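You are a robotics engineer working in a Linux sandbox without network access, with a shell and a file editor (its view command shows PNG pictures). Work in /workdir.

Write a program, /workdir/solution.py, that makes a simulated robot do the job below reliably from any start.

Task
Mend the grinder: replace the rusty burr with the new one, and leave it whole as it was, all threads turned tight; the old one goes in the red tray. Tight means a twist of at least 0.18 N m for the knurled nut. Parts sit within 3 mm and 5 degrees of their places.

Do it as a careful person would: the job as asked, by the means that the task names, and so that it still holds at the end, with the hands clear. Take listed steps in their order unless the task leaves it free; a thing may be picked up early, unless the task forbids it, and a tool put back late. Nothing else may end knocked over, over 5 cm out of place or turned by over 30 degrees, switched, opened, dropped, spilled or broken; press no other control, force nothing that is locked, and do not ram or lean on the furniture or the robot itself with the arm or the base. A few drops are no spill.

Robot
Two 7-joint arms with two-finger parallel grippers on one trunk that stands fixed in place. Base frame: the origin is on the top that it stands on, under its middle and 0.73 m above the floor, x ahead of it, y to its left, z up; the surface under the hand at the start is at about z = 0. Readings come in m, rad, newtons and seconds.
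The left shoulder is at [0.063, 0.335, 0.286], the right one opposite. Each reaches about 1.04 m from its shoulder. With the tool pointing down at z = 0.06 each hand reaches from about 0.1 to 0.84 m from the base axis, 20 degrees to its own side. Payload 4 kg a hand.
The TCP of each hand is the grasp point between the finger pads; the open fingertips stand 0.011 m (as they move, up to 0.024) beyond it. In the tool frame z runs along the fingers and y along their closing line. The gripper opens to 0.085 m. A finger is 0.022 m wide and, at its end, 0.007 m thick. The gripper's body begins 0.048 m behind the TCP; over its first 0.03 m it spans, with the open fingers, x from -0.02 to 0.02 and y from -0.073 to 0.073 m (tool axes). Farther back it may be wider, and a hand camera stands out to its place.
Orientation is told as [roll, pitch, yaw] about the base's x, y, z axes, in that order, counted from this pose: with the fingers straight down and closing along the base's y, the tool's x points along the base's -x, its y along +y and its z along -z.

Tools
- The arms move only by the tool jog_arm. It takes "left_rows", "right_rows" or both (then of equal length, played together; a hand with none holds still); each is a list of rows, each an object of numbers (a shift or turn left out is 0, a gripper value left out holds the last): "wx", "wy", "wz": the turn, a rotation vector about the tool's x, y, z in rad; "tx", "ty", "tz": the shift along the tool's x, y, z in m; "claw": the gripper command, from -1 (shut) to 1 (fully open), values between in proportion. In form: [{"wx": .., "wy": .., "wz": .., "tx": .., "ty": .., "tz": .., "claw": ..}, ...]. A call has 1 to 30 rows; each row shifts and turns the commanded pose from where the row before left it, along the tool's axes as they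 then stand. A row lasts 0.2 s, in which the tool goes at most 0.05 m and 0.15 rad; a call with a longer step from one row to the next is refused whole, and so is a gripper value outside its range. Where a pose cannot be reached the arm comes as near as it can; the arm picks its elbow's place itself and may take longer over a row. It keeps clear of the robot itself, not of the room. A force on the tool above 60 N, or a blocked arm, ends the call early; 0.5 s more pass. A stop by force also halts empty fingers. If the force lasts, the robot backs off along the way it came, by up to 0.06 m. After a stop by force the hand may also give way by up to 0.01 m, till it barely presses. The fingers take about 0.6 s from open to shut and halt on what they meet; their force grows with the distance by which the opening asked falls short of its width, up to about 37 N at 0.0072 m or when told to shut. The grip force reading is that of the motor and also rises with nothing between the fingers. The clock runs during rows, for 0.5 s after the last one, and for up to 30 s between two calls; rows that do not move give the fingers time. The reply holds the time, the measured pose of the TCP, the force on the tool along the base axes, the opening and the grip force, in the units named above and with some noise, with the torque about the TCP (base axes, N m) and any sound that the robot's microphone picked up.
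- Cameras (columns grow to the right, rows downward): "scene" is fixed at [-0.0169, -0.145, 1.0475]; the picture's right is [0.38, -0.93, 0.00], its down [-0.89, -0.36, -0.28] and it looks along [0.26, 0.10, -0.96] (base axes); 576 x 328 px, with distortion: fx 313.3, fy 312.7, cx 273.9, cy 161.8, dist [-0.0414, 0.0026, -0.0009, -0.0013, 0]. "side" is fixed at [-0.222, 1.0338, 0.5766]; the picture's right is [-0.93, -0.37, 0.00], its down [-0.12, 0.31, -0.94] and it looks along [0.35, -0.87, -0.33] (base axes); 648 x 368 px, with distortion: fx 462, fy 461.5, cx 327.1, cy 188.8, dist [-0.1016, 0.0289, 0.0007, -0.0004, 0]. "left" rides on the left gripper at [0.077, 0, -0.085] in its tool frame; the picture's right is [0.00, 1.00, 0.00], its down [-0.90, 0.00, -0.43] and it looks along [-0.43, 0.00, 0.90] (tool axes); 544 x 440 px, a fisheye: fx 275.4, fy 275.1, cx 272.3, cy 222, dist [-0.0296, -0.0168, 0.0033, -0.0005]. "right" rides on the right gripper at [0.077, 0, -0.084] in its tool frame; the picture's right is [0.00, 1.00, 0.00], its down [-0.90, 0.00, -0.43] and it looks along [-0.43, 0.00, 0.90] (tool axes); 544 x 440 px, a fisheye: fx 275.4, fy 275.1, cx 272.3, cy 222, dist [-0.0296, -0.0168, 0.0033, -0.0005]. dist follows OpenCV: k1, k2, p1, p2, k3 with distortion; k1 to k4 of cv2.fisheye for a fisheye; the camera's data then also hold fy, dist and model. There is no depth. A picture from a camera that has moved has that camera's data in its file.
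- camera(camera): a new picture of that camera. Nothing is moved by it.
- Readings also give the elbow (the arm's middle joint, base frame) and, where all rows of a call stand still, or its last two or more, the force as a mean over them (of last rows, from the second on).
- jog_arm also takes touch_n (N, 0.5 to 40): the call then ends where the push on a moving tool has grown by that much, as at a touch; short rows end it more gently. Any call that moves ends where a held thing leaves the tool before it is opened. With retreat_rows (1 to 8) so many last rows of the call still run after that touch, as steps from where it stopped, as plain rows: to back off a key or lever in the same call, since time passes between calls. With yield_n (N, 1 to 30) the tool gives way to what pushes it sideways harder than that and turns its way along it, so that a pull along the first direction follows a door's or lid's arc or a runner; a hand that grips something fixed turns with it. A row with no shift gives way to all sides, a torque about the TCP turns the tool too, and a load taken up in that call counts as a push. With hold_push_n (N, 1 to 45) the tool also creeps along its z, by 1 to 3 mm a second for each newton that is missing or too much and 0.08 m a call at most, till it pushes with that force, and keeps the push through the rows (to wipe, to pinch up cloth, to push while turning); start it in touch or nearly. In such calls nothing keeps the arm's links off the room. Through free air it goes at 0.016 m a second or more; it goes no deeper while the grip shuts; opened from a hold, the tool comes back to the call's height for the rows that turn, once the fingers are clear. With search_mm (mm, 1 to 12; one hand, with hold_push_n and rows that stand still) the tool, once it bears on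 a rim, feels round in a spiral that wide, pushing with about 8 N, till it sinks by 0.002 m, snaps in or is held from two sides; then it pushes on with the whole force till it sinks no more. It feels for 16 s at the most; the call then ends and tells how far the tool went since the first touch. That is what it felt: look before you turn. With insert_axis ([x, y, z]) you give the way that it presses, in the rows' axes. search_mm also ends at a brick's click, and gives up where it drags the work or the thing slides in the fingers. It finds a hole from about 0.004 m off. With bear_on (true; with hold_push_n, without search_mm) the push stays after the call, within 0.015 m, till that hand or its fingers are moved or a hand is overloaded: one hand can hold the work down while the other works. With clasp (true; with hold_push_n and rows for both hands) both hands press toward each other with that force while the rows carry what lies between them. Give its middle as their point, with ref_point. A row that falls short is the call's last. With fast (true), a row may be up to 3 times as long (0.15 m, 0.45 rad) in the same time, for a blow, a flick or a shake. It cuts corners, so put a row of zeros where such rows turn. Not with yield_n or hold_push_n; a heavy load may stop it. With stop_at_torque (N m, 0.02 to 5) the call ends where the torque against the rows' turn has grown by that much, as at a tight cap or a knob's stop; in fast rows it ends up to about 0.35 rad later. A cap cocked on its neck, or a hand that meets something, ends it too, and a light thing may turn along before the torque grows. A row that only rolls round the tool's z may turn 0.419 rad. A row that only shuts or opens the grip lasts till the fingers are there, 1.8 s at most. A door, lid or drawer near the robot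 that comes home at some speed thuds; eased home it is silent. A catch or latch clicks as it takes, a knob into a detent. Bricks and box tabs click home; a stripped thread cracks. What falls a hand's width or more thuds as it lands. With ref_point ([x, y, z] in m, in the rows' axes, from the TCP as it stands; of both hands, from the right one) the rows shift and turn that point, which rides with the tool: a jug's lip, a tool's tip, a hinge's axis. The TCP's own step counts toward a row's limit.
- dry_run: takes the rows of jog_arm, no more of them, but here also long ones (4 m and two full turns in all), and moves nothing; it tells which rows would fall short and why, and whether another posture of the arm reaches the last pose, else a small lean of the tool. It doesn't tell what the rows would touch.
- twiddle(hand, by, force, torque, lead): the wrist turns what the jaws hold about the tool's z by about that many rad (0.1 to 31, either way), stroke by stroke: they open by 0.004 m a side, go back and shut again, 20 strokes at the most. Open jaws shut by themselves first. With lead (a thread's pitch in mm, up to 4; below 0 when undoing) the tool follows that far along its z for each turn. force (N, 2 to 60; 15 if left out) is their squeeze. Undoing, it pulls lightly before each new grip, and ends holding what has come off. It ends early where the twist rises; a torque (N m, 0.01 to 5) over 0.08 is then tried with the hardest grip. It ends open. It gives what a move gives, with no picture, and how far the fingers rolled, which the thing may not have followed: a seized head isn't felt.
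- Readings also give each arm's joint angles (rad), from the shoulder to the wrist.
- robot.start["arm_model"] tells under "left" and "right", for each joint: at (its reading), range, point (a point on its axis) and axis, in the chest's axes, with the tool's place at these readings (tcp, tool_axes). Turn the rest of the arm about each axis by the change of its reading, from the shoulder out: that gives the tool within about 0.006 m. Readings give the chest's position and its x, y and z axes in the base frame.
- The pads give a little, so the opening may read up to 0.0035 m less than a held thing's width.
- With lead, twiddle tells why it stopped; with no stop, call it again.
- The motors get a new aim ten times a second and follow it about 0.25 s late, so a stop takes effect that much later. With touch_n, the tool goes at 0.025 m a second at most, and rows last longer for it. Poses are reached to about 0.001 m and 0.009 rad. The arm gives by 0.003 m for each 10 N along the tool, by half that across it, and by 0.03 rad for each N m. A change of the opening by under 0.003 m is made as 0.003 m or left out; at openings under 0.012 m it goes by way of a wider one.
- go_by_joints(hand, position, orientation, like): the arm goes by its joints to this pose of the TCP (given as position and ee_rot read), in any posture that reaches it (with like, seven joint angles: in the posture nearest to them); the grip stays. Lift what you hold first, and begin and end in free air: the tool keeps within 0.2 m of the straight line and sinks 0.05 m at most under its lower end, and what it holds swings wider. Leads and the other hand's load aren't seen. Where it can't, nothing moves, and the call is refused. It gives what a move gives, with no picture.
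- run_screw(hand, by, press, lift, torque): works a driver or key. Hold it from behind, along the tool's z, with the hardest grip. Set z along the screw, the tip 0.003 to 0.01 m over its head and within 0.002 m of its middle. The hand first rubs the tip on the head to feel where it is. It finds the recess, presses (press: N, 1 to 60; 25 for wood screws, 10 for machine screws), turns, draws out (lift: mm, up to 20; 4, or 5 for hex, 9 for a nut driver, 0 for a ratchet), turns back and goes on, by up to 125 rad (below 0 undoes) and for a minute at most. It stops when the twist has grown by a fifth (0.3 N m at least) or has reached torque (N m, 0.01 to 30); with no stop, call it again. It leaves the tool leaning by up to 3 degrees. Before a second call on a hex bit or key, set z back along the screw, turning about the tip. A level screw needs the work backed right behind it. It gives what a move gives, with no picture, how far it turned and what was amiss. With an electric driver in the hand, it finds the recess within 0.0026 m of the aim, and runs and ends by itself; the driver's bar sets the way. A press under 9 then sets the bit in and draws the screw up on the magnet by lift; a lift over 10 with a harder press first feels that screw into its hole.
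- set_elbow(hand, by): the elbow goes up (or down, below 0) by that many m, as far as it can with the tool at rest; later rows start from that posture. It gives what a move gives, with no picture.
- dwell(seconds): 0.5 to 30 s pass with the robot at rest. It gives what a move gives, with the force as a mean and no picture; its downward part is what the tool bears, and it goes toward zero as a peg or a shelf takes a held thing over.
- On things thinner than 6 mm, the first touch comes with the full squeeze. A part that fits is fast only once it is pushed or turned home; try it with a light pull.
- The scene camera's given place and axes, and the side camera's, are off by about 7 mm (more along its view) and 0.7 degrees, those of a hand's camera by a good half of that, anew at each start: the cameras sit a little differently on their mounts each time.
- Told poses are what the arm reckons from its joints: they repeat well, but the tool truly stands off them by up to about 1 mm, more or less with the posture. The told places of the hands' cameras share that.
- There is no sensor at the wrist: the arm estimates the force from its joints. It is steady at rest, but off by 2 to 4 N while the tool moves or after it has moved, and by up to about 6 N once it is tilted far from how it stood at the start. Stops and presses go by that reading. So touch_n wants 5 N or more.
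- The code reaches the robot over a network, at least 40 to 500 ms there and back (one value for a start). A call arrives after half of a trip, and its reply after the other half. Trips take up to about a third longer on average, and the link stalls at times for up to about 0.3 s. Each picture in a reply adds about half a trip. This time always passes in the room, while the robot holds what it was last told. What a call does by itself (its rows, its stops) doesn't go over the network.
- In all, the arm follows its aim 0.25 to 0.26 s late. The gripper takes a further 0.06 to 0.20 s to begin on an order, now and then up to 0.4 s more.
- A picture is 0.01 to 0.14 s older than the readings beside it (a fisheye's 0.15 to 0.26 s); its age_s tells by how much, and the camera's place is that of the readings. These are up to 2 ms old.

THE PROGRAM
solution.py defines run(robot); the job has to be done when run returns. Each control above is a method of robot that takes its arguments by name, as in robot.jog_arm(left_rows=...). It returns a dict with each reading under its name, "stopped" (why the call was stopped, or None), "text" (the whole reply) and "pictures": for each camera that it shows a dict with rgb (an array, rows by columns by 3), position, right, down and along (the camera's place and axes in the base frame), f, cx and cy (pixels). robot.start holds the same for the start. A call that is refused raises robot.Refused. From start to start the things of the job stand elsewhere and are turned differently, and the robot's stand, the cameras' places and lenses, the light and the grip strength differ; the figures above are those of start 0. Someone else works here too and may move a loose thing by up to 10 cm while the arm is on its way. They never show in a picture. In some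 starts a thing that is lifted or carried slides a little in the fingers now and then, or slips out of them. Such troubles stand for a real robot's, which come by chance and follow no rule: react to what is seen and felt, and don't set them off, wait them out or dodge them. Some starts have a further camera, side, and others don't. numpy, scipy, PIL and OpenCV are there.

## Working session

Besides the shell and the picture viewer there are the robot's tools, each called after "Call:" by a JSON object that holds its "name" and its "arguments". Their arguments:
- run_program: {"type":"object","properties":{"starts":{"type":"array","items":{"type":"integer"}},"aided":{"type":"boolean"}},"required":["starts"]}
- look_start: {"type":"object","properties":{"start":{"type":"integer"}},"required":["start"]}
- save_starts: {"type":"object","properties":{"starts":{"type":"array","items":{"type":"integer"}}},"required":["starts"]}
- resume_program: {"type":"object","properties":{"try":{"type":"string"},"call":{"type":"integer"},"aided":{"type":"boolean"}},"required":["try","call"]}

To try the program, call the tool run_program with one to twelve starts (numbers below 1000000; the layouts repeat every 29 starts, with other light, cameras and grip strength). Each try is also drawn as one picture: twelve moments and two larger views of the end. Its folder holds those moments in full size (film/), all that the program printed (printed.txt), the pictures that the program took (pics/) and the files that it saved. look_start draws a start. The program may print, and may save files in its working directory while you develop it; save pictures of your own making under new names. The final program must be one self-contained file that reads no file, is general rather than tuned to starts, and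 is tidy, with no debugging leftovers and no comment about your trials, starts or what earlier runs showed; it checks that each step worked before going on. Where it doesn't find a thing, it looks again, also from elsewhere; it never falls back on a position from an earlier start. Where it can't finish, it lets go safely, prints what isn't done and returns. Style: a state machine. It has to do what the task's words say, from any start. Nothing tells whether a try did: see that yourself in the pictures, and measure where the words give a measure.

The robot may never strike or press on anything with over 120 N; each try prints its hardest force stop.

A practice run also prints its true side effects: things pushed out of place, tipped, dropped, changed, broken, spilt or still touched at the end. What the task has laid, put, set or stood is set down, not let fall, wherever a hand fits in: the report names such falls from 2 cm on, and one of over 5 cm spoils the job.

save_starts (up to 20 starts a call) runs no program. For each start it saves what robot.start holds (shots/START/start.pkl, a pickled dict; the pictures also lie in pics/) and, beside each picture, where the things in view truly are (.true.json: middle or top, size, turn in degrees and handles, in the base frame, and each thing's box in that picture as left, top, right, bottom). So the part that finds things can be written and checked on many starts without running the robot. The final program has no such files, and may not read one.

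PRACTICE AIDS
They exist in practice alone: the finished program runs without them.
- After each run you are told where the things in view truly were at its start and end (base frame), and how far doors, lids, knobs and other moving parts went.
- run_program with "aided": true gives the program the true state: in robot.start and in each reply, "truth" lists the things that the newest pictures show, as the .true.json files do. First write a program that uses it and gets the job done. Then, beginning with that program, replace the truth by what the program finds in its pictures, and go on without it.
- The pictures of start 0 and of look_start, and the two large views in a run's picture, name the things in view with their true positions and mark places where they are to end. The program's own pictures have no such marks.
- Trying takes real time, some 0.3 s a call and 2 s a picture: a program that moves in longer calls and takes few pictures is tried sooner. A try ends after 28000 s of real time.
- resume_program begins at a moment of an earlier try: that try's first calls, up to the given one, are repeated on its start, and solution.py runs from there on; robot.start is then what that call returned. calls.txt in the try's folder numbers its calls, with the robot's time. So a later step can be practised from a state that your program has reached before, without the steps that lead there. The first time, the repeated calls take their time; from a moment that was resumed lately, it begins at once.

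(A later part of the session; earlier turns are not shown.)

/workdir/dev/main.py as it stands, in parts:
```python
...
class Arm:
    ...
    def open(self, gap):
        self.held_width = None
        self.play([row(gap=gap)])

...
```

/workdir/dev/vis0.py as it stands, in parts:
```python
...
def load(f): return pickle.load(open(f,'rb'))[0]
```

```bash
cd /workdir; cat src/c_arm.py src/d_room.py; cat dev/dbg.py
```

```text
# ---------------------------------------------------------------- moving

class Trouble(Exception):
    """A step went wrong in a way that the job can come back from."""


class GiveUp(Exception):
    """The job cannot go on."""


TILT = np.radians(42)      # puts the hand camera straight over the grasp point
FULL_GAP = 0.085
STROKE = 5.3               # the wrist's roll in one stroke at the nut
SHOULDER = np.array([0.063, -0.335, 0.286])


def hand_axes(heading, tilt):
    """The tool's axes, as columns, for fingers that lean from straight down toward a heading."""
    ahead = level(heading)
    x = np.cos(tilt) * ahead + np.sin(tilt) * UP
    z = np.sin(tilt) * ahead - np.cos(tilt) * UP
    return np.stack([x, np.cross(z, x), z], -1)


def grasp_offset(part, tilt):
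    """Where the foot of a part lies in the tool frame when it is held as intended."""
    fingertips = np.sqrt(0.0571 ** 2 - (part.width / 2 - 0.005) ** 2) - 0.0325
    lowest = np.array([-0.011 if tilt else 0.0, 0.0, fingertips])
    return lowest - part.hold * hand_axes(0.0, tilt).T @ UP


def row(shift=(0, 0, 0), turn=(0, 0, 0), gap=None):
    values = dict(zip(("tx", "ty", "tz", "wx", "wy", "wz"), map(float, (*shift, *turn))))
    if gap is not None:
        values["claw"] = float(np.clip(2 * gap / FULL_GAP - 1, -1, 1))
    return values


class Arm:
    """One arm, with its latest readings."""

    def __init__(self, robot, side):
        self.robot, self.side, self.reply = robot, side, robot.start
        self.held_width = None

    def read(self, name):
        return np.array(self.reply[f"{self.side}_{name}"])

    @property
    def position(self):
        return self.read("position")

    @property
    def axes(self):
        return Rotation.from_euler("xyz", self.read("ee_rot")).as_matrix() @ np.diag([-1.0, 1.0, -1.0])

    @property
    def plumb(self):
        """The present axes, set straight down."""
        return hand_axes(np.arctan2(self.axes[1, 0], self.axes[0, 0]), 0.0)

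    @property
    def twist(self):
        """The upright hand's heading, counted from the way that the arm reaches out, without wrapping."""
        out, rough = self.position - SHOULDER, 1.3 * self.read("joint angles")[6]
        return rough + wrap(np.arctan2(self.axes[1, 0], self.axes[0, 0]) - np.arctan2(out[1], out[0]) - rough)

    @property
    def gap(self):
        return float(self.read("finger_gap"))

    def play(self, rows, **options):
        """Run rows. Tells whether a touch or twist that was asked for ended them."""
        for first in range(0, len(rows), 30):
            self.reply = self.robot.jog_arm(**{f"{self.side}_rows": rows[first:first + 30]}, **options)
            stopped = self.reply["stopped"]
            if stopped and self.held_width:
                self.reply = self.robot.dwell(seconds=0.5)
            if self.held_width and self.gap < self.held_width - 0.006:
                raise Trouble("the part left the fingers")
            if stopped and not options:
                raise Trouble(stopped)
            if stopped:
                return True
        return False

    def move(self, position, axes, step=0.04, gap=None, gain=1.0):
        """Go straight to a pose."""
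        facing = self.axes
        shift = gain * (position - self.position)
        turn = gain * Rotation.from_matrix(facing.T @ axes).as_rotvec()
        count = int(max(np.linalg.norm(shift) / step, np.linalg.norm(turn) / 0.14)) + 1
        rows = []
        for _ in range(count):
            rows.append(row(facing.T @ shift / count, turn / count, gap))
            facing = facing @ Rotation.from_rotvec(turn / count).as_matrix()
        self.play(rows + [row()])

    def reach(self, position, axes, tolerance=0.0015, **options):
        """Go to a pose and correct till the tool is there."""
        self.move(position, axes, **options)
        for _ in range(4):
            error = position - self.position
            lean = Rotation.from_matrix(self.axes.T @ axes).magnitude()
            if np.linalg.norm(error * (1, 1, 0.5)) < tolerance and lean < 10 * tolerance + 0.003:
                return
            self.move(position, axes, gain=0.7)
        if np.linalg.norm(position - self.position) > 0.004:
            raise Trouble("the arm does not get to its pose")

    def lift(self, by, step=0.03, **options):
        """Go straight up, or down for a negative way. Tells whether a touch ended it."""
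        count = int(abs(by) / step) + 1
        return self.play([row(self.axes.T @ UP * by / count)] * count, **options)

    def roll(self, angle, advance=0.0, **options):
        """Turn about the fingers' axis, clockwise as seen from the wrist, advancing along it."""
        count = int(abs(angle) / 0.41) + 1
        rows = [row(turn=(0, 0, angle / count))] * count
        if advance:
            rows.insert(count // 2, row(shift=(0, 0, advance)))
        return self.play(rows, **options)

    def roll_to(self, twist):
        self.roll(self.twist - twist)

    def go_home(self):
        """Go to a pose high over the table, with the elbow up and all joints far from their ends."""
        self.reply = self.robot.go_by_joints(hand=self.side, position=[0.32, -0.04, 0.34], orientation=[0.0, 0.0, -1.2],
                                             like=[0.85, 0.2, 0.0, 1.6, 0.0, 1.3, 1.0])

    def open(self, gap):
        self.held_width = None
        self.play([row(gap=gap)])

    def shut(self, width):
        """Grip; fails unless something of this width is between the pads."""
        self.play([row(gap=0.0)])
        if abs(self.gap - width) > 0.0035:
            self.play([row()] * 3)
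        if abs(self.gap - width) > 0.0035:
            raise Trouble(f"the fingers shut to {self.gap * 1000:.0f} mm, not {width * 1000:.0f} mm")
        self.held_width = width


# ---------------------------------------------------------------- room to move

TABLE = np.array([[0.08, -0.40], [0.44, 0.40]])
WRIST = np.array([0.0, 0.0, -0.31])                 # the wrist's centre in the tool frame
HEADINGS = np.radians(np.arange(20, 201, 5))        # within the last joint's range
ROBOT_POSTS = [(0.06, 0.33, 0.055, 0.4), (0.06, -0.33, 0.055, 0.4), (0.0, 0.0, 0.08, 0.12), (-0.03, 0.0, 0.06, 0.6)]


def hand_balls(gap):
    """The open hand and the wrist as balls (x, y, z, radius) in the tool frame."""
    pad = gap / 2 + 0.004
    finger = [(pad, 0.010, 0.011), (pad + 0.004, -0.010, 0.013), (pad / 2 + 0.026, -0.035, 0.02), (0.045, -0.062, 0.025)]
    return np.array([(0.0, side * y, z, radius) for y, z, radius in finger for side in (1, -1)]
                    + [(0.0, 0.0, z, 0.046) for z in np.arange(-0.10, -0.32, -0.035)]
                    + [(0.0, 0.0, -0.07, 0.03), (0.077, 0.0, -0.095, 0.03)])


def opening(part):
    return part.width + 0.022


def room_at(points, posts):
    """The distance of points from upright posts, each (x, y, radius, top)."""
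    posts = np.array(posts)
    aside = apart(points[..., None, :], posts[:, :3]) - posts[:, 2]
    above = points[..., None, 2] - posts[:, 3]
    outside = np.hypot(np.maximum(aside, 0), np.maximum(above, 0))
    return np.where(outside > 0, outside, np.maximum(aside, above)).min(-1)


def hand_room(part, feet, headings, tilt, posts, front):
    """The clearance of a hand that takes a part at these feet, for each heading.

    Beyond x = front stands the counter with the slanting leaflet. A wrist too near the shoulder
    counts as a lack of clearance too.
    """
    axes, balls = hand_axes(headings, tilt), hand_balls(opening(part))
    tools = np.asarray(feet)[..., None, :] - axes @ grasp_offset(part, tilt)
    centres = tools[..., None, :] + np.einsum("hij,bj->hbi", axes, balls[:, :3])
    counter = 0.8 * (front + 0.7 * np.maximum(centres[..., 2] - 0.17, 0) - centres[..., 0])
    room = (np.minimum(room_at(centres, posts), counter) - balls[:, 3]).min(-1)
    wrists = tools + axes @ WRIST - SHOULDER
    wrists[..., 2] = np.maximum(wrists[..., 2], 0)
    return np.minimum(room, np.linalg.norm(wrists, axis=-1) - 0.255)


def crowding(room):
    """The cost of little clearance, comparable to metres of way."""
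    return 10 * np.maximum(0.025 - room, 0) + 100 * np.maximum(0.008 - room, 0)



# ================= development wrapper =================
import pickle as _pk
_run=run
def _short(t):
    return ' | '.join(l for l in t.split('\n') if l and not l.startswith(('left_','right_','chest','time_s','right joints allow','left joints allow','truth')))[:420]
def _p(t): print(t.replace(', ',',').replace("'",''))
class _Proxy:
    def __init__(s,r):
        s._r=r; s.start=r.start; s.Refused=r.Refused; s.n=0; s.last=r.start; s.job=None; s.state=''; s.calls=0; s.T={}
    def __getattr__(s,name):
        f=getattr(s._r,name)
        def g(**k):
            o=f(**k); s.calls+=1
            if name=='camera':
                P=dict(o['pictures'][k['camera']]); j=s.job; s.n+=1
                rgb=P.pop('rgb'); tag=f'v{s.n:03d}'
                cv2.imwrite(tag+'.png',rgb[...,::-1])
                st=dict(state=s.state,held=j.held and j.held.name,mount=j.mount,axis=j.axis,roll_axis=j.roll_axis,offset=j.offset,stack=[p.name for p in j.stack])
                _pk.dump((P,{a:b for a,b in s.last.items() if a not in('pictures','truth')},o.get('truth'),st),open(tag+'.pkl','wb'))
                ch=''
                for t in o.get('truth') or []:
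                    c=t.get('centre') or t.get('top'); key=(tuple(c),t.get('yaw'),t.get('tilt'))
                    old=s.T.get(t['name'])
                    if old is not None and (max(abs(np.subtract(old[0],key[0])))>0.0015 or abs((old[1] or 0)-(key[1] or 0))>1 or old[2]!=key[2]): s.T[t['name']]=key; ch+=f" {t['name']}{list(c)} y{t.get('yaw')} t{t.get('tilt')};"
                    s.T.setdefault(t['name'],key)
                _p(f'  #{s.calls} {tag}'+ch)
                return o
            if 'right_position' in o:
                s.last=o; rows=k.get('right_rows') or k.get('left_rows') or []
                ex={a:b for a,b in k.items() if not a.endswith('_rows')}
                e=np.degrees(o['right_ee_rot']).round(1)
                stp=o['stopped']; stp='' if not stp else ' TOUCH' if 'as much as was asked' in stp else ' STOP:'+_short(o['text'])
                _p(f"  #{s.calls} {o['time_s']:.0f}s {name[:4].replace('jog_','')}{len(rows) or ''} {ex or ''} {(np.array(o['right_position'])*1e3).round(1).tolist()} {e.tolist()} F{o['right_contact_force']} Tz{o['right_ft_torque'][2]} g{o['right_finger_gap']*1e3:.1f} q{np.round(o['right_joint angles'],1)[[0,1,2,6]].tolist()}"+stp+(' >>'+_short(o['text']) if (not stp and _short(o['text']) not in('','stopped: None','stopped: no')) else ''))
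            return o
        return g
def _wrap(cls,name,fmt):
    f=getattr(cls,name)
    def g(self,*a,**k):
        r=f(self,*a,**k); print('   .'+name,fmt(self,a,r)); return r
    g.__name__=name; setattr(cls,name,g)
def _mm(x): return (np.asarray(x)*1e3).round(1).tolist()
_wrap(View,'find',lambda s,a,r:f'r{a[0][0][0]} {_mm(r.foot)} su{r.support:.2f} x{r.size:.3f}')
_wrap(View,'crank_heading',lambda s,a,r:f'{np.degrees(r[0]):.1f} {r[1]:.0f}')
_wrap(Job,'gauge',lambda s,a,r:f'{_mm(s.offset-grasp_offset(s.held,s.tilt))}')
_wrap(Job,'nut_height',lambda s,a,r:f'{r*1e3:.2f}')
_wrap(Job,'free_place',lambda s,a,r:f'{_mm(r.foot)} {np.degrees(r.heading):.0f}')
def _state(name):
    f=getattr(Job,name)
    def g(self):
        self.robot.state=name
        print(f"== {name} held={self.held and self.held.name} top={self.stack[-1].name if self.stack else None} call {self.robot.calls}")
        _pk.dump({k:v for k,v in _plain(self).items()},open(f'job{self.robot.calls:04d}.pkl','wb'))
        return f(self)
    g.__name__=name; setattr(Job,name,g)
_PARTS={p.name:p for p in (OLD_BURR,*STACK)}
def _plain(j):
    d={k:v for k,v in j.__dict__.items() if k not in('robot','arm') and not callable(v)}
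    d['stack']=[p.name for p in j.stack]; d['held']=j.held and j.held.name
    d['lying']={p.name:dict(v.__dict__) for p,v in j.lying.items()}
    return d
for _n in STATES_DBG: _state(_n)
_init=Job.__init__
def _i(self,robot):
    _init(self,robot); robot.job=self
    if RESUME is not None:
        d=_pk.loads(RESUME); d['stack']=[_PARTS[n] for n in d['stack']]; d['held']=_PARTS.get(d['held']); d['lying']={_PARTS[n]:Place(**v) for n,v in d['lying'].items()}
        self.__dict__.update(d); self.survey=self.choose
        if self.held: self.arm.held_width=self.held.width
Job.__init__=_i
def run(robot):
    _run(_Proxy(robot))
```

```bash
cd /workdir; cat src/e_job.py
```

```text
# ---------------------------------------------------------------- the job

STACK = (NEW_BURR, RING, HOPPER, LID, CRANK, NUT)
CLEAR = SHAFT_TOP + 0.022   # what is carried passes over the grinder with its foot at this height
LOOKOUTS = ((0.28, -0.10, 115), (0.32, -0.30, 150), (0.24, 0.12, 85), (0.38, -0.05, 170), (0.20, -0.14, 100))
PECKS = [np.zeros(3)] * 2 + [radius * level(turn) for radius, count in ((0.0009, 6), (0.0018, 9))
                             for turn in np.arange(count) * 2 * np.pi / count]
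MAX_TROUBLES = 14


@dataclass
class Place:
    foot: np.ndarray
    heading: float   # of the crank's arm; for round parts, of the hand that put them there


class Job:
    """The state machine. Each state is a method that returns the next one."""

    def __init__(self, robot):
        self.robot = robot
        self.arm = Arm(robot, "right")
        self.mount = np.zeros(6)      # correction of the hand camera: shift and turn in its own axes
        self.tool_in_camera = []      # the TCP and the tool's axes as the camera's data have them
        self.axis = None              # foot of the grinder's shaft, as the tilted hand finds it
        self.roll_axis = None         # the same, as the upright hand finds it
        self.heading = None           # of the tilted hand at the grinder
        self.tray = self.dish = None
        self.crank_home = self.crank_heading = None
        self.crank_set = False
        self.nut_state = "tight"      # tight, loose or started
        self.stack = [OLD_BURR, *STACK[1:]]
        self.lying = {}
        self.held = self.offset = self.tilt = None
        self.discarded = False

    def run(self):
        state, troubles = self.survey, 0
        while state:
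            try:
                state = state()
            except (Trouble, self.robot.Refused) as trouble:
                print(f"{state.__name__}: {trouble}")
                troubles += 1
                if troubles > MAX_TROUBLES:
                    raise GiveUp("too many setbacks") from trouble
                state = self.recover

    # ---- states

    def survey(self):
        """Move the left arm aside and find the grinder, the tray and the dish."""
        left = Arm(self.robot, "left")
        left.move(np.array([0.31, 0.46, 0.43]), left.axes)
        self.arm.go_home()
        views = [View(self.robot.start["pictures"][side], self.mount) for side in ("right", "left")]
        for view in self.looking_round(views):
            for middle, _, _ in view.patches(is_green, 0.01)[:2]:
                seen = view.find(BASE_CIRCLES, at_height(middle, 0), 0.06)
                if self.axis is None and seen.support > 0.55:
                    self.axis = seen.foot
            self.tray = self.square(view, is_red, TRAY_SIDE, self.tray)
            self.dish = self.square(view, is_blue, DISH_SIDE, self.dish)
            if not any(place is None for place in (self.axis, self.tray, self.dish)):
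                self.lying[NEW_BURR] = Place(at_height(self.dish, TRAY_FLOOR), np.radians(80))
                return self.calibrate
        raise GiveUp("the grinder, the red tray or the dish was not found")

    def calibrate(self):
        """Look at the whole grinder from several poses; solve for its axis and the camera's mount."""
        self.heading = self.best_heading(RING, self.axis + UP * RING.seat, TILT, np.radians(110))
        tilted = hand_axes(self.heading, TILT)
        for _ in range(4):
            self.travel(at_height(self.axis, 0.24), tilted, gap=0.06)
            seen = self.look().find(BASE_CIRCLES, self.axis, 0.12)
            shifted, self.axis = apart(seen.foot, self.axis), seen.foot
            if seen.support > 0.5 and shifted < 0.008:
                break
        else:
            raise Trouble("the grinder is not where it was seen")
        poses = [(0.24, 0, TILT), (0.21, 0, TILT), (0.26, 0, 0), (0.22, 0.5, 0), (0.22, -1.1, 0), (0.22, -2.7, 0)]
        views = []
        for z, turn, tilt in poses:
            self.arm.move(at_height(self.axis, z), hand_axes(self.heading + turn, tilt))
            views.append(self.look())
        self.mount, self.axis, self.roll_axis = solve_mount(views, [pose[2] > 0 for pose in poses], self.axis)
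        self.crank_home, clearness = views[0].crank_heading(self.axis + UP * CRANK.seat)
        if clearness < 25:
            raise Trouble("the crank does not show")
        self.crank_heading = self.crank_home
        return self.choose

    def choose(self):
        """Pick the next step from what is on the grinder, on the table and in the hand."""
        if self.held is OLD_BURR:
            return self.discard
        if self.held:
            return self.fit if self.held is self.wanted() and self.tilt else self.put_aside
        if OLD_BURR in self.stack:
            return self.take_off if self.nut_state == "loose" else self.unscrew
        if self.stack and self.stack[-1] is CRANK and not self.crank_set:
            return self.turn_crank
        if self.wanted():
            return self.pick_up
        return {"loose": self.screw_on, "started": self.tighten, "tight": self.inspect}[self.nut_state]

    def unscrew(self):
        """Turn the nut off its thread, stroke by stroke, and lift it."""
        self.round_nut(NUT_HOME)
        height, rise = self.nut_height(), PITCH * STROKE / (2 * np.pi)
        for _ in range(14):
            self.arm.shut(NUT.width)
            self.arm.roll(-STROKE, -min(rise, max(NUT.seat - NUT_HOME - height, 0.0)))
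            height += rise
            if height > NUT.seat - NUT_HOME - 0.0005 and self.comes_up():
                self.nut_state = "loose"
                self.stack.pop()
                self.take(NUT, 0.0)
                self.arm.lift(0.03, step=0.01)
                return self.choose
            self.arm.open(NUT.width + 0.01)
            self.arm.roll_to(-STROKE / 2)
        raise GiveUp("the nut does not come off")

    def take_off(self):
        """Lift the top part off the grinder. The crank and the nut are taken from straight above."""
        part = self.stack[-1]
        if part in (CRANK, NUT):
            tilt, axes = 0.0, hand_axes(handy(self.crank_heading), 0.0)
            grasp = self.upright(part, part.seat)
        else:
            self.look_at_grinder(opening(part))
            tilt, axes = TILT, hand_axes(self.heading, TILT)
            grasp = self.axis + UP * part.seat - axes @ grasp_offset(part, tilt)
        self.travel(grasp + UP * 0.04, axes, gap=opening(part))
        self.arm.reach(grasp, axes, 0.0005, step=0.02)
        self.arm.shut(part.width)
        self.stack.pop()
        self.take(part, tilt)
        self.arm.lift(0.02, step=0.005)
        self.arm.lift(CLEAR - part.seat - 0.02, step=0.02)
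        return self.choose

    def put_aside(self):
        """Stand the held part on a free spot from which the tilted hand can take it again."""
        part, place = self.held, self.free_place(self.held, self.tilt)
        self.set_down(place.foot, place.heading)
        self.lying[part] = Place(at_height(self.held_foot(), 0.0), place.heading)
        self.let_go()
        return self.choose

    def discard(self):
        """Set the rusty burr down in the red tray."""
        heading = self.best_heading(OLD_BURR, self.tray, self.tilt, np.radians(150))
        self.carry(at_height(self.tray - 0.08 * level(heading), CLEAR), heading)
        self.tray = self.find_tray()
        heading = self.best_heading(OLD_BURR, self.tray, self.tilt, heading)
        self.set_down(at_height(self.tray, TRAY_FLOOR), heading)
        if not self.look().surrounded(self.held_foot(), is_red):
            self.arm.lift(0.09)
            return self.discard
        self.let_go()
        self.discarded = True
        return self.choose

    def pick_up(self):
        """Take the part that is wanted next from the table."""
        part = self.wanted()
        place, heading, tilt = self.hover_over(part)
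        axes = hand_axes(heading, tilt)
        grasp = place.foot - axes @ grasp_offset(part, tilt)
        self.travel(grasp + UP * (part.height - part.hold + 0.006), axes, step=0.02)
        if self.arm.lift(grasp[2] - self.arm.position[2], step=0.005, touch_n=12):
            raise Trouble(f"the fingers met something on the way to the {part.name}")
        self.arm.shut(part.width)
        del self.lying[part]
        self.take(part, tilt)
        self.gauge()
        self.arm.lift(0.03, step=0.015)
        return self.choose

    def fit(self):
        """Thread the held part onto the shaft and lower it to its seat."""
        part, axes = self.held, hand_axes(self.heading, TILT)
        self.carry(self.axis + UP * CLEAR, self.heading)
        self.gauge()
        for peck in PECKS:
            self.arm.reach(self.axis + peck + UP * (part.mouth + 0.004) - axes @ self.offset, axes, 0.0004, step=0.02)
            self.gauge()
            depth = min(0.012, part.mouth - part.seat + 0.004)
            self.arm.lift(-0.004 - depth, step=0.001, touch_n=5)
            if self.held_foot()[2] < part.mouth - 0.003:
                break
            self.arm.lift(0.004)
        else:
            raise Trouble(f"the {part.name} does not go in")
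        if part.mouth - part.seat > 0.01:
            self.slide_down(part.seat)
        if abs(self.held_foot()[2] - part.seat) > 0.003:
            raise Trouble(f"the {part.name} stops short of its seat")
        self.stack.append(part)
        self.let_go()
        self.check_seated(part)
        return self.choose

    def turn_crank(self):
        """Turn the crank on its shaft till it points as it did at first."""
        for _ in range(4):
            view = self.look_at_grinder()
            self.crank_heading, _ = view.crank_heading(self.axis + UP * CRANK.seat)
            error = wrap(self.crank_home - self.crank_heading)
            if abs(error) < np.radians(1.5):
                self.crank_set = True
                return self.choose
            axes = hand_axes(handy(self.crank_heading + error / 2) - error / 2, 0.0)
            self.travel(self.upright(CRANK, CRANK.seat + 0.04), axes, gap=opening(CRANK))
            self.arm.reach(self.upright(CRANK, CRANK.seat), axes, 0.0005, step=0.02)
            self.arm.shut(CRANK.width)
            self.arm.roll(-error)
            self.arm.open(opening(CRANK))
        raise Trouble("the crank does not stay as it is turned")

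    def screw_on(self):
        """Run the nut down by long strokes till less than a turn is left."""
        self.round_nut(NUT.seat)
        left = self.nut_height()
        for _ in range(12):
            angle = min(STROKE, 2 * np.pi * (left / PITCH - 0.5))
            if angle < 1.0:
                self.nut_state = "started"
                return self.choose
            self.arm.roll_to(angle - STROKE / 2)
            self.arm.reach(self.upright(NUT, NUT_HOME + left), self.arm.plumb)
            self.arm.shut(NUT.width)
            self.arm.lift(-0.001)
            self.arm.roll(angle, PITCH * angle / (2 * np.pi), stop_at_torque=0.45)
            self.arm.open(NUT.width + 0.01)
            left = (left - PITCH * angle / (2 * np.pi) + self.nut_height()) / 2
        raise GiveUp("the nut does not run down its thread")

    def tighten(self):
        """Turn the nut till its twist is well over what counts as tight."""
        self.arm.roll_to(0.5)
        self.arm.reach(self.upright(NUT, NUT_HOME), self.arm.plumb, 0.0005, step=0.015)
        confirmed = 0
        for _ in range(6):
            self.arm.reply = self.robot.twiddle(hand="right", by=2 * np.pi, force=25, torque=0.3, lead=PITCH * 1000)
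            confirmed = confirmed + 1 if self.arm.reply["stopped"] else 0
            if confirmed == 2:
                self.nut_state = "tight"
                return self.choose
        raise GiveUp("the nut does not get tight")

    def inspect(self):
        """Check the grinder once more and take the hand away."""
        self.round_nut(NUT_HOME)
        print(f"nut {1000 * self.nut_height():+.1f} mm from its first height")
        view = self.look_at_grinder()
        heading, _ = view.crank_heading(self.axis + UP * CRANK.seat)
        print(f"crank {np.degrees(wrap(heading - self.crank_home)):+.1f} degrees from its first heading")
        self.withdraw()
        print("done")

    def recover(self):
        """Get clear after a setback, and find out where a lost part is."""
        part, arm = self.held, self.arm
        if part and arm.gap > part.width - 0.006:
            arm.lift(CLEAR - self.held_foot()[2], step=0.01)
            return self.put_aside
        self.held = None
        arm.open(max(arm.gap, opening(part or NUT)))
        if part:
            self.lying[part] = Place(at_height(arm.position, 0.0), self.heading)
        self.rise()
        arm.lift(0.30 - arm.position[2])
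        arm.go_home()
        if self.crank_home is None:
            return self.survey
        if part:
            self.look_at_grinder()
            self.hover_over(part)
        return self.choose

    # ---- steps of the states

    def wanted(self):
        """The part to be picked up next, or None."""
        if OLD_BURR in self.stack:
            return None
        if not self.discarded:
            return OLD_BURR
        return STACK[len(self.stack)] if len(self.stack) < len(STACK) else None

    def take(self, part, tilt):
        self.held, self.tilt, self.offset = part, tilt, grasp_offset(part, tilt)

    def held_foot(self):
        return self.arm.position + self.arm.axes @ self.offset

    def upright(self, part, z):
        """The place of the upright hand that holds a part on the shaft, its foot at this height."""
        return self.roll_axis + UP * (z + grasp_offset(part, 0.0)[2])

    def travel_height(self):
        return CLEAR + (self.arm.position[2] - self.held_foot()[2] if self.held else 0.028)

    def rise(self):
        if self.arm.position[2] < self.travel_height() - 0.004:
            self.arm.lift(self.travel_height() - self.arm.position[2], step=0.04)

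    def travel(self, position, axes, gap=None, **options):
        """Go to a pose; unless it is straight above or below, by way of the height that clears the grinder."""
        turn = Rotation.from_matrix(self.arm.axes.T @ axes).magnitude()
        if apart(position, self.arm.position) > 0.02 or turn > 0.1:
            self.rise()
            if abs(self.arm.twist) > 1.7 and self.arm.axes[2, 2] < -0.99:
                self.arm.roll_to(0.5)
            height = max(self.travel_height(), position[2])
            self.arm.move(at_height(position, height), axes, gap=gap)
            if height - position[2] < 0.002:
                return
        self.arm.reach(position, axes, gap=gap, **options)

    def carry(self, foot, heading):
        axes = hand_axes(heading, self.tilt)
        self.travel(foot - axes @ self.offset, axes)

    def set_down(self, foot, heading):
        """Lower the held part till it stands."""
        self.carry(foot + UP * 0.02, heading)
        self.gauge()
        self.slide_down(foot[2])
        if abs(self.held_foot()[2] - foot[2]) > 0.006:
            raise Trouble(f"the {self.held.name} meets something on its way down")

    def slide_down(self, z):
        """Lower the held part till it touches, slowly near the height where it should."""
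        for _ in range(4):
            way = self.held_foot()[2] - z
            if way > 0.007 and self.arm.lift(0.005 - way, step=0.004, touch_n=7):
                continue
            if not self.arm.lift(z - 0.006 - self.held_foot()[2], step=0.0012, touch_n=5):
                return
            if self.held_foot()[2] < z + 0.0025:
                return

    def let_go(self):
        self.arm.open(opening(self.held))
        self.held = None
        self.arm.lift(0.02, step=0.01)

    def comes_up(self):
        """Pull lightly at what is held; tells whether it follows."""
        before = self.arm.position[2]
        if not self.arm.lift(0.007, step=0.0007, touch_n=6):
            return True
        self.arm.lift(before - self.arm.position[2])
        return False

    def round_nut(self, z):
        """Set the open, upright fingers round the nut, with the wrist rolled to its clockwise end."""
        if self.arm.axes[2, 2] > -0.99 or apart(self.axis, self.arm.position) > 0.005:
            self.travel(self.upright(NUT, CLEAR), hand_axes(handy(self.heading), 0.0))
        self.arm.open(NUT.width + 0.01)
        self.arm.roll_to(-STROKE / 2)
        self.arm.reach(self.upright(NUT, z), self.arm.plumb, 0.0005, step=0.015)

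    def nut_height(self):
        """How far the nut stands above its tight place, from a slanting view of it on the shaft."""
        view = self.look()
        fits = [view.fit(NUT.circles, self.roll_axis + UP * z, free=UP[None])
                for z in np.arange(NUT_HOME - 0.001, NUT.seat + 0.002, 0.001)]
        return max(fits, key=lambda seen: seen.support).foot[2] - NUT_HOME

    def check_seated(self, part):
        view = self.look_at_grinder(opening(part))
        seen = view.find(part.circles, self.axis + UP * part.seat, 0.004)
        print(f"{part.name} is on, {1000 * apart(seen.foot, self.axis):.1f} mm off the axis")

    # ---- looking

    def look(self):
        picture = self.robot.camera(camera="right")["pictures"]["right"]
        view = View(picture, self.mount)
        camera = np.stack([picture[key] for key in ("right", "down", "along")])
        self.tool_in_camera.append(camera @ np.column_stack([self.arm.axes, self.arm.position - picture["position"]]))
        return view

    def gauge(self):
        """Measure where the held part sits in the hand."""
        view, part = self.look(), self.held
        picture = view.picture
        tool = np.stack([picture[key] for key in ("right", "down", "along")], 1) @ np.median(self.tool_in_camera, 0)
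        axes, position = tool[:, :3], tool[:, 3] + picture["position"]
        seen = view.find(part.circles, position + axes @ self.offset, 0.005)
        if seen.support > 0.55 and self.tilt:
            self.offset = axes.T @ (seen.foot - position)

    def look_at_grinder(self, gap=0.06):
        """Look straight down the shaft with the empty hand, and follow the grinder if it has been moved."""
        for _ in range(3):
            self.travel(at_height(self.axis, 0.215), hand_axes(self.heading, TILT), gap=max(gap, 0.06))
            view = self.look()
            seen = view.find(BASE_CIRCLES, self.axis, 0.12)
            shift = seen.foot - self.axis
            if seen.support > 0.5 and np.linalg.norm(shift) < 0.002:
                self.axis = self.axis + 0.3 * shift
                return view
            if seen.support > 0.5:
                self.axis, self.roll_axis = self.axis + shift, self.roll_axis + shift
        raise Trouble("the grinder is not where it was seen")

    def looking_round(self, views=(), near=None):
        """Yield the given views, then new ones from the lookouts, nearest first."""
        yield from views
        near = self.arm.position if near is None else near
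        for x, y, degrees in sorted(LOOKOUTS, key=lambda lookout: apart(lookout[:2], near[:2])):
            self.travel(np.array([x, y, 0.30]), hand_axes(np.radians(degrees), TILT), gap=None if self.held else 0.08)
            yield self.look()

    @staticmethod
    def square(view, colour, side, known=None):
        """The middle of a whole tray of this colour and side in a view, else what was known."""
        for middle, short, long in view.patches(colour, 0.015):
            if short > 0.8 * side and long < 1.25 * side:
                return at_height(middle, 0.0)
        return known

    def find_tray(self):
        for view in self.looking_round([self.look()], self.tray):
            tray = self.square(view, is_red, TRAY_SIDE)
            if tray is not None:
                return tray
        raise GiveUp("the red tray was not found")

    def hover_over(self, part):
        """Find a part on the table and hover over it: its place, and the heading and tilt to take it with."""
        place = self.lying[part]
        grasp = self.close_look(part, place)
        refuted = []
        for view in () if grasp else self.looking_round(near=place.foot):
            for foot in self.candidates(view, part, refuted):
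                grasp = self.close_look(part, Place(foot, place.heading))
                if grasp:
                    return grasp
                refuted.append(foot)
        if not grasp:
            raise GiveUp(f"the {part.name} was not found")
        return grasp

    def candidates(self, view, part, refuted):
        """The likeliest places of a lost part in a view of the table."""
        scores, feet = view.circle_scores(part.circles, at_height(TABLE.mean(0), 0.0), 0.42)
        scores[~((feet[..., :2] > TABLE[0]) & (feet[..., :2] < TABLE[1])).all(2)] = 0
        known = [place.foot for other, place in self.lying.items() if other is not part]
        for foot in [*known, *refuted]:
            scores[apart(feet, foot) < 0.015] = 0
        for _ in range(2):
            foot = feet.reshape(-1, 3)[scores.argmax()]
            if scores.max() > 0.5:
                yield foot
            scores[apart(feet, foot) < 0.015] = 0

    def close_look(self, part, place):
        """Hover over a place; if the part stands there, note it and tell how to take it."""
        for _ in range(4):
            foot = at_height(place.foot, self.floor_at(place.foot))
            heading, tilt = self.best_grasp(part, Place(foot, place.heading))
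            view_heading = heading if tilt else self.best_heading(part, foot + UP * 0.065, TILT, heading)
            axes = hand_axes(view_heading, TILT)
            self.travel(foot + UP * (0.065 - part.hold) - axes @ grasp_offset(part, TILT), axes, gap=opening(part))
            view = self.look()
            seen = view.find(part.circles, foot, 0.11)
            if seen.support < 0.7 or abs(seen.size - 1.02) > 0.12:
                return None
            planned = place
            place = Place(seen.foot, view.crank_heading(seen.foot)[0] if part is CRANK else heading)
            if apart(seen.foot, foot) < 0.008 and (part is not CRANK or abs(wrap(place.heading - planned.heading)) < 0.07):
                self.lying[part] = place
                return place, heading, tilt
        return None

    # ---- planning

    def floor_at(self, point):
        return TRAY_FLOOR if apart(point, self.dish) < 0.04 or apart(point, self.tray) < 0.05 else 0.0

    def front(self):
        """The x up to which the table surely reaches."""
        return max(TABLE[1, 0], self.axis[0] + 0.11)

    def posts(self, around=None, part=None):
        """What stands in the way, as upright posts; without the part meant and what it stands on or in."""
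        posts = list(ROBOT_POSTS)
        groups = [(self.axis, 0.03, [(0.057, 0.012), (0.048, 0.06), (0.03, 0.14), (0.014, 0.19)]),
                  (self.tray, 0.06, [(0.075, 0.022)]), (self.dish, 0.05, [(0.06, 0.012)])]
        for middle, within, shapes in groups:
            if around is None or apart(around, middle) > within:
                posts += [(*middle[:2], radius, top) for radius, top in shapes]
        if CRANK in self.stack and self.crank_heading is not None and (around is None or apart(around, self.axis) > 0.03):
            posts.append((*(self.axis + KNOB_OUT * level(self.crank_heading))[:2], 0.015, 0.19))
        for other, place in self.lying.items():
            if other is not part:
                posts.append((*place.foot[:2], other.radius, place.foot[2] + other.height))
            if other is CRANK and other is not part:
                posts += [(*(place.foot + out * level(place.heading))[:2], KNOB_RADIUS, KNOB_HEIGHT * out / KNOB_OUT)
                          for out in (0.025, 0.05, KNOB_OUT)]
        return posts

    def best_heading(self, part, foot, tilt, wish):
        room = hand_room(part, foot, HEADINGS, tilt, self.posts(foot, part), self.front())
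        return HEADINGS[np.argmin(crowding(room) + 0.05 * abs(HEADINGS - wish))]

    def best_grasp(self, part, place):
        """Heading and tilt for taking a part from the table: tilted wherever there is room."""
        posts = self.posts(place.foot, part)
        for tilt in (TILT, 0.0):
            headings = HEADINGS
            if part is CRANK:
                headings = np.array([wrap(place.heading - 2) + 2 if tilt else handy(place.heading)])
            room = hand_room(part, place.foot, headings, tilt, posts, self.front())
            best = np.argmin(crowding(room) + 0.05 * abs(headings - place.heading))
            if not tilt or (room[best] > 0.004 and HEADINGS[0] - 0.1 < headings[best] < HEADINGS[-1] + 0.1):
                return headings[best], tilt

    def free_place(self, part, tilt):
        """A spot near the grinder with room for the part and for the hand."""
        grid = np.meshgrid(np.arange(0.15, self.front() - 0.075, 0.015), np.arange(-0.32, 0.32, 0.015), [0.0])
        feet, posts = np.stack(grid, -1).reshape(-1, 3), self.posts()
        spare = np.broadcast_to((room_at(feet, posts) - part.radius)[:, None], (len(feet), len(HEADINGS)))
        if part is CRANK:
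            knobs = feet[:, None] + KNOB_OUT * level(HEADINGS)
            spare = np.minimum(spare, room_at(knobs, posts) - KNOB_RADIUS)
        room = np.min([hand_room(part, feet, HEADINGS, lean, posts, self.front()) for lean in {tilt, TILT}], 0)
        cost = (apart(feet, self.axis)[:, None] + 0.08 * abs(HEADINGS - self.heading)
                + crowding(room) + crowding(spare - 0.02))
        spot, heading = np.unravel_index(cost.argmin(), cost.shape)
        return Place(feet[spot], HEADINGS[heading])

    def withdraw(self):
        """Let go of what is held, on the table, and take the hand well clear."""
        if self.held:
            self.put_aside()
        self.arm.open(max(self.arm.gap, 0.05))
        self.arm.lift(0.32 - self.arm.position[2])


def handy(heading):
    """Of a heading and its opposite, the one that leaves the last joint nearer its middle."""
    return wrap(heading - 1.3, np.pi) + 1.3


def solve_mount(views, tilted, axis):
    """Fit the camera's mount and the grinder's axis (for the tilted and the upright hand) to views of it."""
    groups = (BASE_CIRCLES, [(radius, NUT_HOME + height) for radius, height in NUT.circles])
    circles = np.array([*groups[0], *groups[1]])
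    spread = np.r_[[0.004] * 3, [0.007] * 3, 0.02, 0.02, 0.0007, 0.0007, [0.0005] * len(circles), 0.002]

    def shapes(state, lean):
        foot = axis + [*(state[6:8] + (0 if lean else state[8:10])), 0]
        heights = circles[:, 1] + np.eye(len(circles))[0] * state[-1]
        return list(zip(foot + heights[:, None] * UP, circles[:, 0] + state[10:-1]))

    def misfits(state):
        for view in views:
            view.remount(state[:6])
        return [view.misfit(*shape, edges) for view, lean, edge_sets in zip(views, tilted, found)
                for shape, edges in zip(shapes(state, lean), edge_sets)]

    found = []
    for view in views:
        found.append([])
        for group in groups:
            seen = view.find(group, axis, 0.014)
            found[-1] += [view.edges(seen.foot + UP * height, radius, 3.0) for radius, height in group]
    state = np.zeros(len(spread))
    for reach in (3.0, 2.0, 1.5, 1.5):
        state = least_squares(lambda x: np.concatenate([*misfits(x), 1.5 * x / spread]), state,
                              loss="cauchy", f_scale=reach / 3, x_scale=spread).x
        support = np.mean([(abs(misfit) < 0.8).sum() / 72 for misfit in misfits(state)])
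        found = [[view.edges(*shape, reach) for shape in shapes(state, lean)] for view, lean in zip(views, tilted)]
    print(f"camera mount {np.round(state[:3] * 1000, 1)} mm, {np.round(np.degrees(state[3:6]), 2)} degrees, support {support:.2f}")
    if support < 0.45:
        raise Trouble("the views of the grinder do not agree")
    return state[:6], axis + [*state[6:8], 0], axis + [*(state[6:8] + state[8:10]), 0]


def run(robot):
    job = Job(robot)
    try:
        job.run()
    except GiveUp as reason:
        print(f"not finished: {reason}")
        job.withdraw()
```

```bash
cd /workdir; cat dev/p2.py; cat dev/mont.py; python - <<'E'
import pickle,glob,numpy as np
for s in (5,7,9):
    for f in sorted(glob.glob(f'runs/014_start{s}/v*.pkl')):
        P,r,t,st=pickle.load(open(f,'rb'))
        if isinstance(st['state'],tuple): print(f[5:],st['state'][1:3],np.round(st['state'][3],3),np.round(st['state'][4],2),np.round(r['right_position'],3)) if s==5 else None
    print(s,len(glob.glob(f'runs/014_start{s}/v*.pkl')))
E
```

```text
W=np.array([0.29,-0.16,0.0]); H=np.radians(100)
def photos(job,part,c,up,label):
    arm=job.arm; arm.open(0.085)
    for z,dh,off,tl in ((0.10,0,0,TILT),(0.2,0.4,0.02,TILT),(0.09,0.3,-0.03,0.0)):
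        arm.move(at_height(c,z)-off*level(H+dh),hand_axes(H+dh,tl)); job.robot.state=('photo',part.name,label,c.tolist(),up.tolist()); job.look()
    job.robot.state='x'
def tips(part): return np.sqrt(0.0571 ** 2 - (part.width / 2 - 0.005) ** 2) - 0.0325
def tip_over(job,part,c,up,h):
    arm=job.arm; a=level(h); lying=abs(up[2])<0.7; cone=part in(OLD_BURR,NEW_BURR)
    th0=np.radians(-5 if (lying and cone) else -22); th1=np.radians(68)
    if lying:
        T=at_height(c+a*(-part.height/2+(part.hold if up@a>0 else 0.004)+0.0102),max(0.0061,part.radius-0.014))
        if cone: T=at_height(c+a*0.016,0.0035)
    else: T=at_height(c,(part.hold if up[2]>0 else 0.004)+0.0041)
    A=hand_axes(h,th0); g=T-A[:,2]*tips(part)
    if h>3.5: arm.move(at_height(g,0.10),hand_axes(3.3,0.0))
    arm.move(at_height(g,0.10),A,gap=max(opening(part),2*part.radius+0.015)); arm.reach(g+UP*0.02,A); arm.lift(g[2]-arm.position[2],step=0.005,touch_n=12)
    arm.play([row(gap=0.0)]); arm.play([row()]*2); arm.held_width=arm.gap
    cl=arm.axes.T@(c-arm.position); cl[1]=0; ul=arm.axes.T@up
    arm.lift(0.05,step=0.015)
    if h>3.5: arm.move(at_height(W,0.11),hand_axes(3.3,0.0)); arm.move(at_height(W,0.11),hand_axes(H,0.0))
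    B=hand_axes(H,th1); arm.move(at_height(W,0.085),B)
    arm.lift(-0.035,step=0.01,touch_n=6) or arm.lift(-0.045,step=0.002,touch_n=5)
    c=arm.position+arm.axes@cl; up=arm.axes@ul; job.look()
    arm.open(min(0.085,arm.gap+0.025)); arm.lift(0.06,step=0.015)
    if cone and abs(up[2])<0.3: up=0.94*up*[1,1,0]-0.34*UP; c[2]=0.0125
    elif abs(up[2])>0.7:
        f=c-up*part.height/2; up=UP*np.sign(up[2]); c=at_height(c-level(H)*(0.008 if cone else 0),part.height/2)
    return c,up
def probe(self):
    part=self.held; arm=self.arm
    if part is CRANK:
        self.set_down(np.array([0.13,0.07,0]),np.radians(90)); self.lying[part]=Place(at_height(self.held_foot(),0),np.radians(90)); self.let_go(); return self.choose
    self.set_down(W,H); self.let_go(); c=at_height(W,part.height/2); up=UP; photos(self,part,c,up,'k')
    for k in range({'rusty burr':1,'new burr':2,'nut':2}.get(part.name,4)):
        c,up=tip_over(self,part,c,up,H+np.pi*(part is NEW_BURR and k==1))
        photos(self,part,c,up,f"k{k}")
    A=hand_axes(H,0.0)
    arm.move(at_height(c,0.10),A,gap=0.085); arm.reach(at_height(c,0.004+0.0245),A); arm.play([row(gap=0.0)]); arm.play([row()]*2)
    arm.lift(0.07); self.k=getattr(self,'k',0)+1
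    spot={1:(0.14,0.0),2:(0.37,0.20),3:(0.37,0.28),4:(0.37,0.35),5:(0.21,-0.28),6:(0.37,-0.33)}[self.k]
    arm.lift(0.15); arm.move(np.array([*spot,0.24]),A); arm.reach(np.array([*spot,0.033]),A); arm.open(0.08); arm.lift(0.2)
    if part is OLD_BURR:
        self.discarded=True; return self.choose
    if part is NEW_BURR:
        self.wanted=lambda: CRANK; self.pick_up(); self.carry(W+UP*0.2,H); mode=0 if self.axis[1]<0.02 else 1 if self.axis[1]<0.04 else 2
        if mode==0: arm.move(at_height(W,0.07),Rotation.from_rotvec(level(H)*1.0).as_matrix()@hand_axes(H,0.3))
        if mode==1: arm.move(at_height(W,0.12),hand_axes(H,1.3))
        if mode==2: arm.move(at_height(W,0.15),Rotation.from_rotvec(level(H)*-0.9).as_matrix()@hand_axes(H,1.0))
        arm.open(0.085); arm.lift(0.1); photos(self,CRANK,W+0.02*level(H),UP,f'm{mode}')
        return None
    return self.choose
def _safe(self):
    try: return probe(self)
    except Exception as e: print('PROBE',repr(e)); return None
Job.fit=_safe; Job.put_aside=_safe; Job.discard=_safe
_r2=run
def run(robot):
    _r2(robot); print('.\n'*900)
import sys,cv2,numpy as np
# mont.py out cols scale files...
out,cols,sc=sys.argv[1],int(sys.argv[2]),float(sys.argv[3])
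ims=[]
for f in sys.argv[4:]:
    crop=None
    if '@' in f: f,crop=f.split('@')
    im=cv2.imread(f)
    if crop: a,b,c,d=map(int,crop.split(',')); im=im[b:d,a:c]
    im=cv2.resize(im,None,fx=sc,fy=sc,interpolation=cv2.INTER_CUBIC if sc>1 else cv2.INTER_AREA)
    cv2.putText(im,f.split('/')[-1][:-4],(4,14),0,0.5,(0,255,255),1)
    ims.append(im)
h=max(i.shape[0] for i in ims);w=max(i.shape[1] for i in ims)
W=np.zeros((h*((len(ims)+cols-1)//cols),w*cols,3),np.uint8)
for k,i in enumerate(ims): W[h*(k//cols):h*(k//cols)+i.shape[0],w*(k%cols):w*(k%cols)+i.shape[1]]=i
cv2.imwrite(out,W)
014_start5/v010.pkl ('nut', 'k') [ 0.29  -0.16   0.008] [0. 0. 1.] [ 0.29 -0.16  0.1 ]
014_start5/v011.pkl ('nut', 'k') [ 0.29  -0.16   0.008] [0. 0. 1.] [ 0.3   -0.178  0.2  ]
014_start5/v012.pkl ('nut', 'k') [ 0.29  -0.16   0.008] [0. 0. 1.] [ 0.277 -0.133  0.09 ]
014_start5/v014.pkl ('nut', 'k0') [ 0.286 -0.138  0.012] [ 0.17 -0.99  0.  ] [ 0.286 -0.138  0.1  ]
014_start5/v015.pkl ('nut', 'k0') [ 0.286 -0.138  0.012] [ 0.17 -0.99  0.  ] [ 0.297 -0.156  0.201]
014_start5/v016.pkl ('nut', 'k0') [ 0.286 -0.138  0.012] [ 0.17 -0.99  0.  ] [ 0.272 -0.11   0.09 ]
014_start5/v018.pkl ('nut', 'k1') [ 0.288 -0.144  0.008] [-0. -0. -1.] [ 0.289 -0.145  0.1  ]
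014_start5/v019.pkl ('nut', 'k1') [ 0.288 -0.144  0.008] [-0. -0. -1.] [ 0.298 -0.161  0.2  ]
014_start5/v020.pkl ('nut', 'k1') [ 0.288 -0.144  0.008] [-0. -0. -1.] [ 0.274 -0.118  0.089]
014_start5/v024.pkl ('lid', 'k') [ 0.29 -0.16  0.01] [0. 0. 1.] [ 0.289 -0.16   0.1  ]
014_start5/v025.pkl ('lid', 'k') [ 0.29 -0.16  0.01] [0. 0. 1.] [ 0.3   -0.177  0.2  ]
014_start5/v026.pkl ('lid', 'k') [ 0.29 -0.16  0.01] [0. 0. 1.] [ 0.277 -0.133  0.09 ]
014_start5/v028.pkl ('lid', 'k0') [ 0.286 -0.139  0.025] [ 0.17 -0.99  0.  ] [ 0.286 -0.139  0.101]
014_start5/v029.pkl ('lid', 'k0') [ 0.286 -0.139  0.025] [ 0.17 -0.99  0.  ] [ 0.297 -0.156  0.2  ]
014_start5/v030.pkl ('lid', 'k0') [ 0.286 -0.139  0.025] [ 0.17 -0.99  0.  ] [ 0.274 -0.112  0.09 ]
014_start5/v032.pkl ('lid', 'k1') [ 0.289 -0.153  0.01 ] [-0. -0. -1.] [ 0.289 -0.153  0.101]
014_start5/v033.pkl ('lid', 'k1') [ 0.289 -0.153  0.01 ] [-0. -0. -1.] [ 0.3  -0.17  0.2 ]
014_start5/v034.pkl ('lid', 'k1') [ 0.289 -0.153  0.01 ] [-0. -0. -1.] [ 0.276 -0.127  0.09 ]
014_start5/v036.pkl ('lid', 'k2') [ 0.286 -0.143  0.026] [-0.17  0.99  0.01] [ 0.286 -0.143  0.1  ]
014_start5/v037.pkl ('lid', 'k2') [ 0.286 -0.143  0.026] [-0.17  0.99  0.01] [ 0.298 -0.16   0.2  ]
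014_start5/v038.pkl ('lid', 'k2') [ 0.286 -0.143  0.026] [-0.17  0.99  0.01] [ 0.273 -0.116  0.09 ]
014_start5/v040.pkl ('lid', 'k3') [ 0.289 -0.154  0.01 ] [0. 0. 1.] [ 0.289 -0.154  0.1  ]
014_start5/v041.pkl ('lid', 'k3') [ 0.289 -0.154  0.01 ] [0. 0. 1.] [ 0.3   -0.171  0.2  ]
014_start5/v042.pkl ('lid', 'k3') [ 0.289 -0.154  0.01 ] [0. 0. 1.] [ 0.275 -0.127  0.09 ]
014_start5/v045.pkl ('hopper', 'k') [ 0.29  -0.16   0.025] [0. 0. 1.] [ 0.29 -0.16  0.1 ]
014_start5/v046.pkl ('hopper', 'k') [ 0.29  -0.16   0.025] [0. 0. 1.] [ 0.302 -0.177  0.2  ]
014_start5/v047.pkl ('hopper', 'k') [ 0.29  -0.16   0.025] [0. 0. 1.] [ 0.276 -0.133  0.089]
014_start5/v049.pkl ('hopper', 'k0') [ 0.286 -0.137  0.024] [ 0.17 -0.99 -0.  ] [ 0.285 -0.137  0.1  ]
014_start5/v050.pkl ('hopper', 'k0') [ 0.286 -0.137  0.024] [ 0.17 -0.99 -0.  ] [ 0.298 -0.155  0.2  ]
014_start5/v051.pkl ('hopper', 'k0') [ 0.286 -0.137  0.024] [ 0.17 -0.99 -0.  ] [ 0.273 -0.109  0.09 ]
014_start5/v053.pkl ('hopper', 'k1') [ 0.288 -0.152  0.025] [-0. -0. -1.] [ 0.288 -0.151  0.1  ]
014_start5/v054.pkl ('hopper', 'k1') [ 0.288 -0.152  0.025] [-0. -0. -1.] [ 0.298 -0.169  0.2  ]
014_start5/v055.pkl ('hopper', 'k1') [ 0.288 -0.152  0.025] [-0. -0. -1.] [ 0.275 -0.125  0.09 ]
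014_start5/v057.pkl ('hopper', 'k2') [ 0.289 -0.157  0.029] [-0.18  0.98 -0.  ] [ 0.289 -0.157  0.1  ]
014_start5/v058.pkl ('hopper', 'k2') [ 0.289 -0.157  0.029] [-0.18  0.98 -0.  ] [ 0.3   -0.174  0.2  ]
014_start5/v059.pkl ('hopper', 'k2') [ 0.289 -0.157  0.029] [-0.18  0.98 -0.  ] [ 0.275 -0.131  0.09 ]
014_start5/v061.pkl ('hopper', 'k3') [ 0.29  -0.156  0.025] [0. 0. 1.] [ 0.29  -0.156  0.1  ]
014_start5/v062.pkl ('hopper', 'k3') [ 0.29  -0.156  0.025] [0. 0. 1.] [ 0.301 -0.173  0.2  ]
014_start5/v063.pkl ('hopper', 'k3') [ 0.29  -0.156  0.025] [0. 0. 1.] [ 0.277 -0.129  0.09 ]
014_start5/v066.pkl ('ring burr', 'k') [ 0.29  -0.16   0.012] [0. 0. 1.] [ 0.29 -0.16  0.1 ]
014_start5/v067.pkl ('ring burr', 'k') [ 0.29  -0.16   0.012] [0. 0. 1.] [ 0.301 -0.177  0.2  ]
014_start5/v068.pkl ('ring burr', 'k') [ 0.29  -0.16   0.012] [0. 0. 1.] [ 0.277 -0.134  0.09 ]
014_start5/v070.pkl ('ring burr', 'k0') [ 0.287 -0.138  0.022] [ 0.17 -0.99 -0.  ] [ 0.288 -0.138  0.1  ]
014_start5/v071.pkl ('ring burr', 'k0') [ 0.287 -0.138  0.022] [ 0.17 -0.99 -0.  ] [ 0.298 -0.156  0.2  ]
014_start5/v072.pkl ('ring burr', 'k0') [ 0.287 -0.138  0.022] [ 0.17 -0.99 -0.  ] [ 0.274 -0.111  0.09 ]
014_start5/v074.pkl ('ring burr', 'k1') [ 0.289 -0.152  0.012] [-0. -0. -1.] [ 0.29  -0.152  0.101]
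014_start5/v075.pkl ('ring burr', 'k1') [ 0.289 -0.152  0.012] [-0. -0. -1.] [ 0.301 -0.169  0.2  ]
014_start5/v076.pkl ('ring burr', 'k1') [ 0.289 -0.152  0.012] [-0. -0. -1.] [ 0.275 -0.124  0.09 ]
014_start5/v078.pkl ('ring burr', 'k2') [ 0.286 -0.144  0.024] [-0.17  0.99 -0.  ] [ 0.287 -0.144  0.1  ]
014_start5/v079.pkl ('ring burr', 'k2') [ 0.286 -0.144  0.024] [-0.17  0.99 -0.  ] [ 0.296 -0.161  0.201]
014_start5/v080.pkl ('ring burr', 'k2') [ 0.286 -0.144  0.024] [-0.17  0.99 -0.  ] [ 0.272 -0.117  0.09 ]
014_start5/v082.pkl ('ring burr', 'k3') [ 0.289 -0.154  0.012] [0. 0. 1.] [ 0.289 -0.154  0.101]
014_start5/v083.pkl ('ring burr', 'k3') [ 0.289 -0.154  0.012] [0. 0. 1.] [ 0.299 -0.171  0.2  ]
014_start5/v084.pkl ('ring burr', 'k3') [ 0.289 -0.154  0.012] [0. 0. 1.] [ 0.275 -0.126  0.09 ]
5 84
7 85
9 84
```

```bash
cd /workdir/runs/014_start5; c=@192,140,352,320; python ../../dev/mont.py /tmp/m1.png 6 1.5 v010.png$c v014.png$c v018.png$c v012.png$c v016.png$c v020.png$c v024.png$c v028.png$c v032.png$c v026.png$c v030.png$c v034.png$c  v045.png$c v049.png$c v053.png$c v047.png$c v051.png$c v055.png$c v066.png$c v070.png$c v074.png$c v068.png$c v072.png$c v076.png$c; python ../../dev/mont.py /tmp/m2.png 3 1 v024.png v025.png v026.png v049.png v050.png v051.png
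```

```text
(no output)
```

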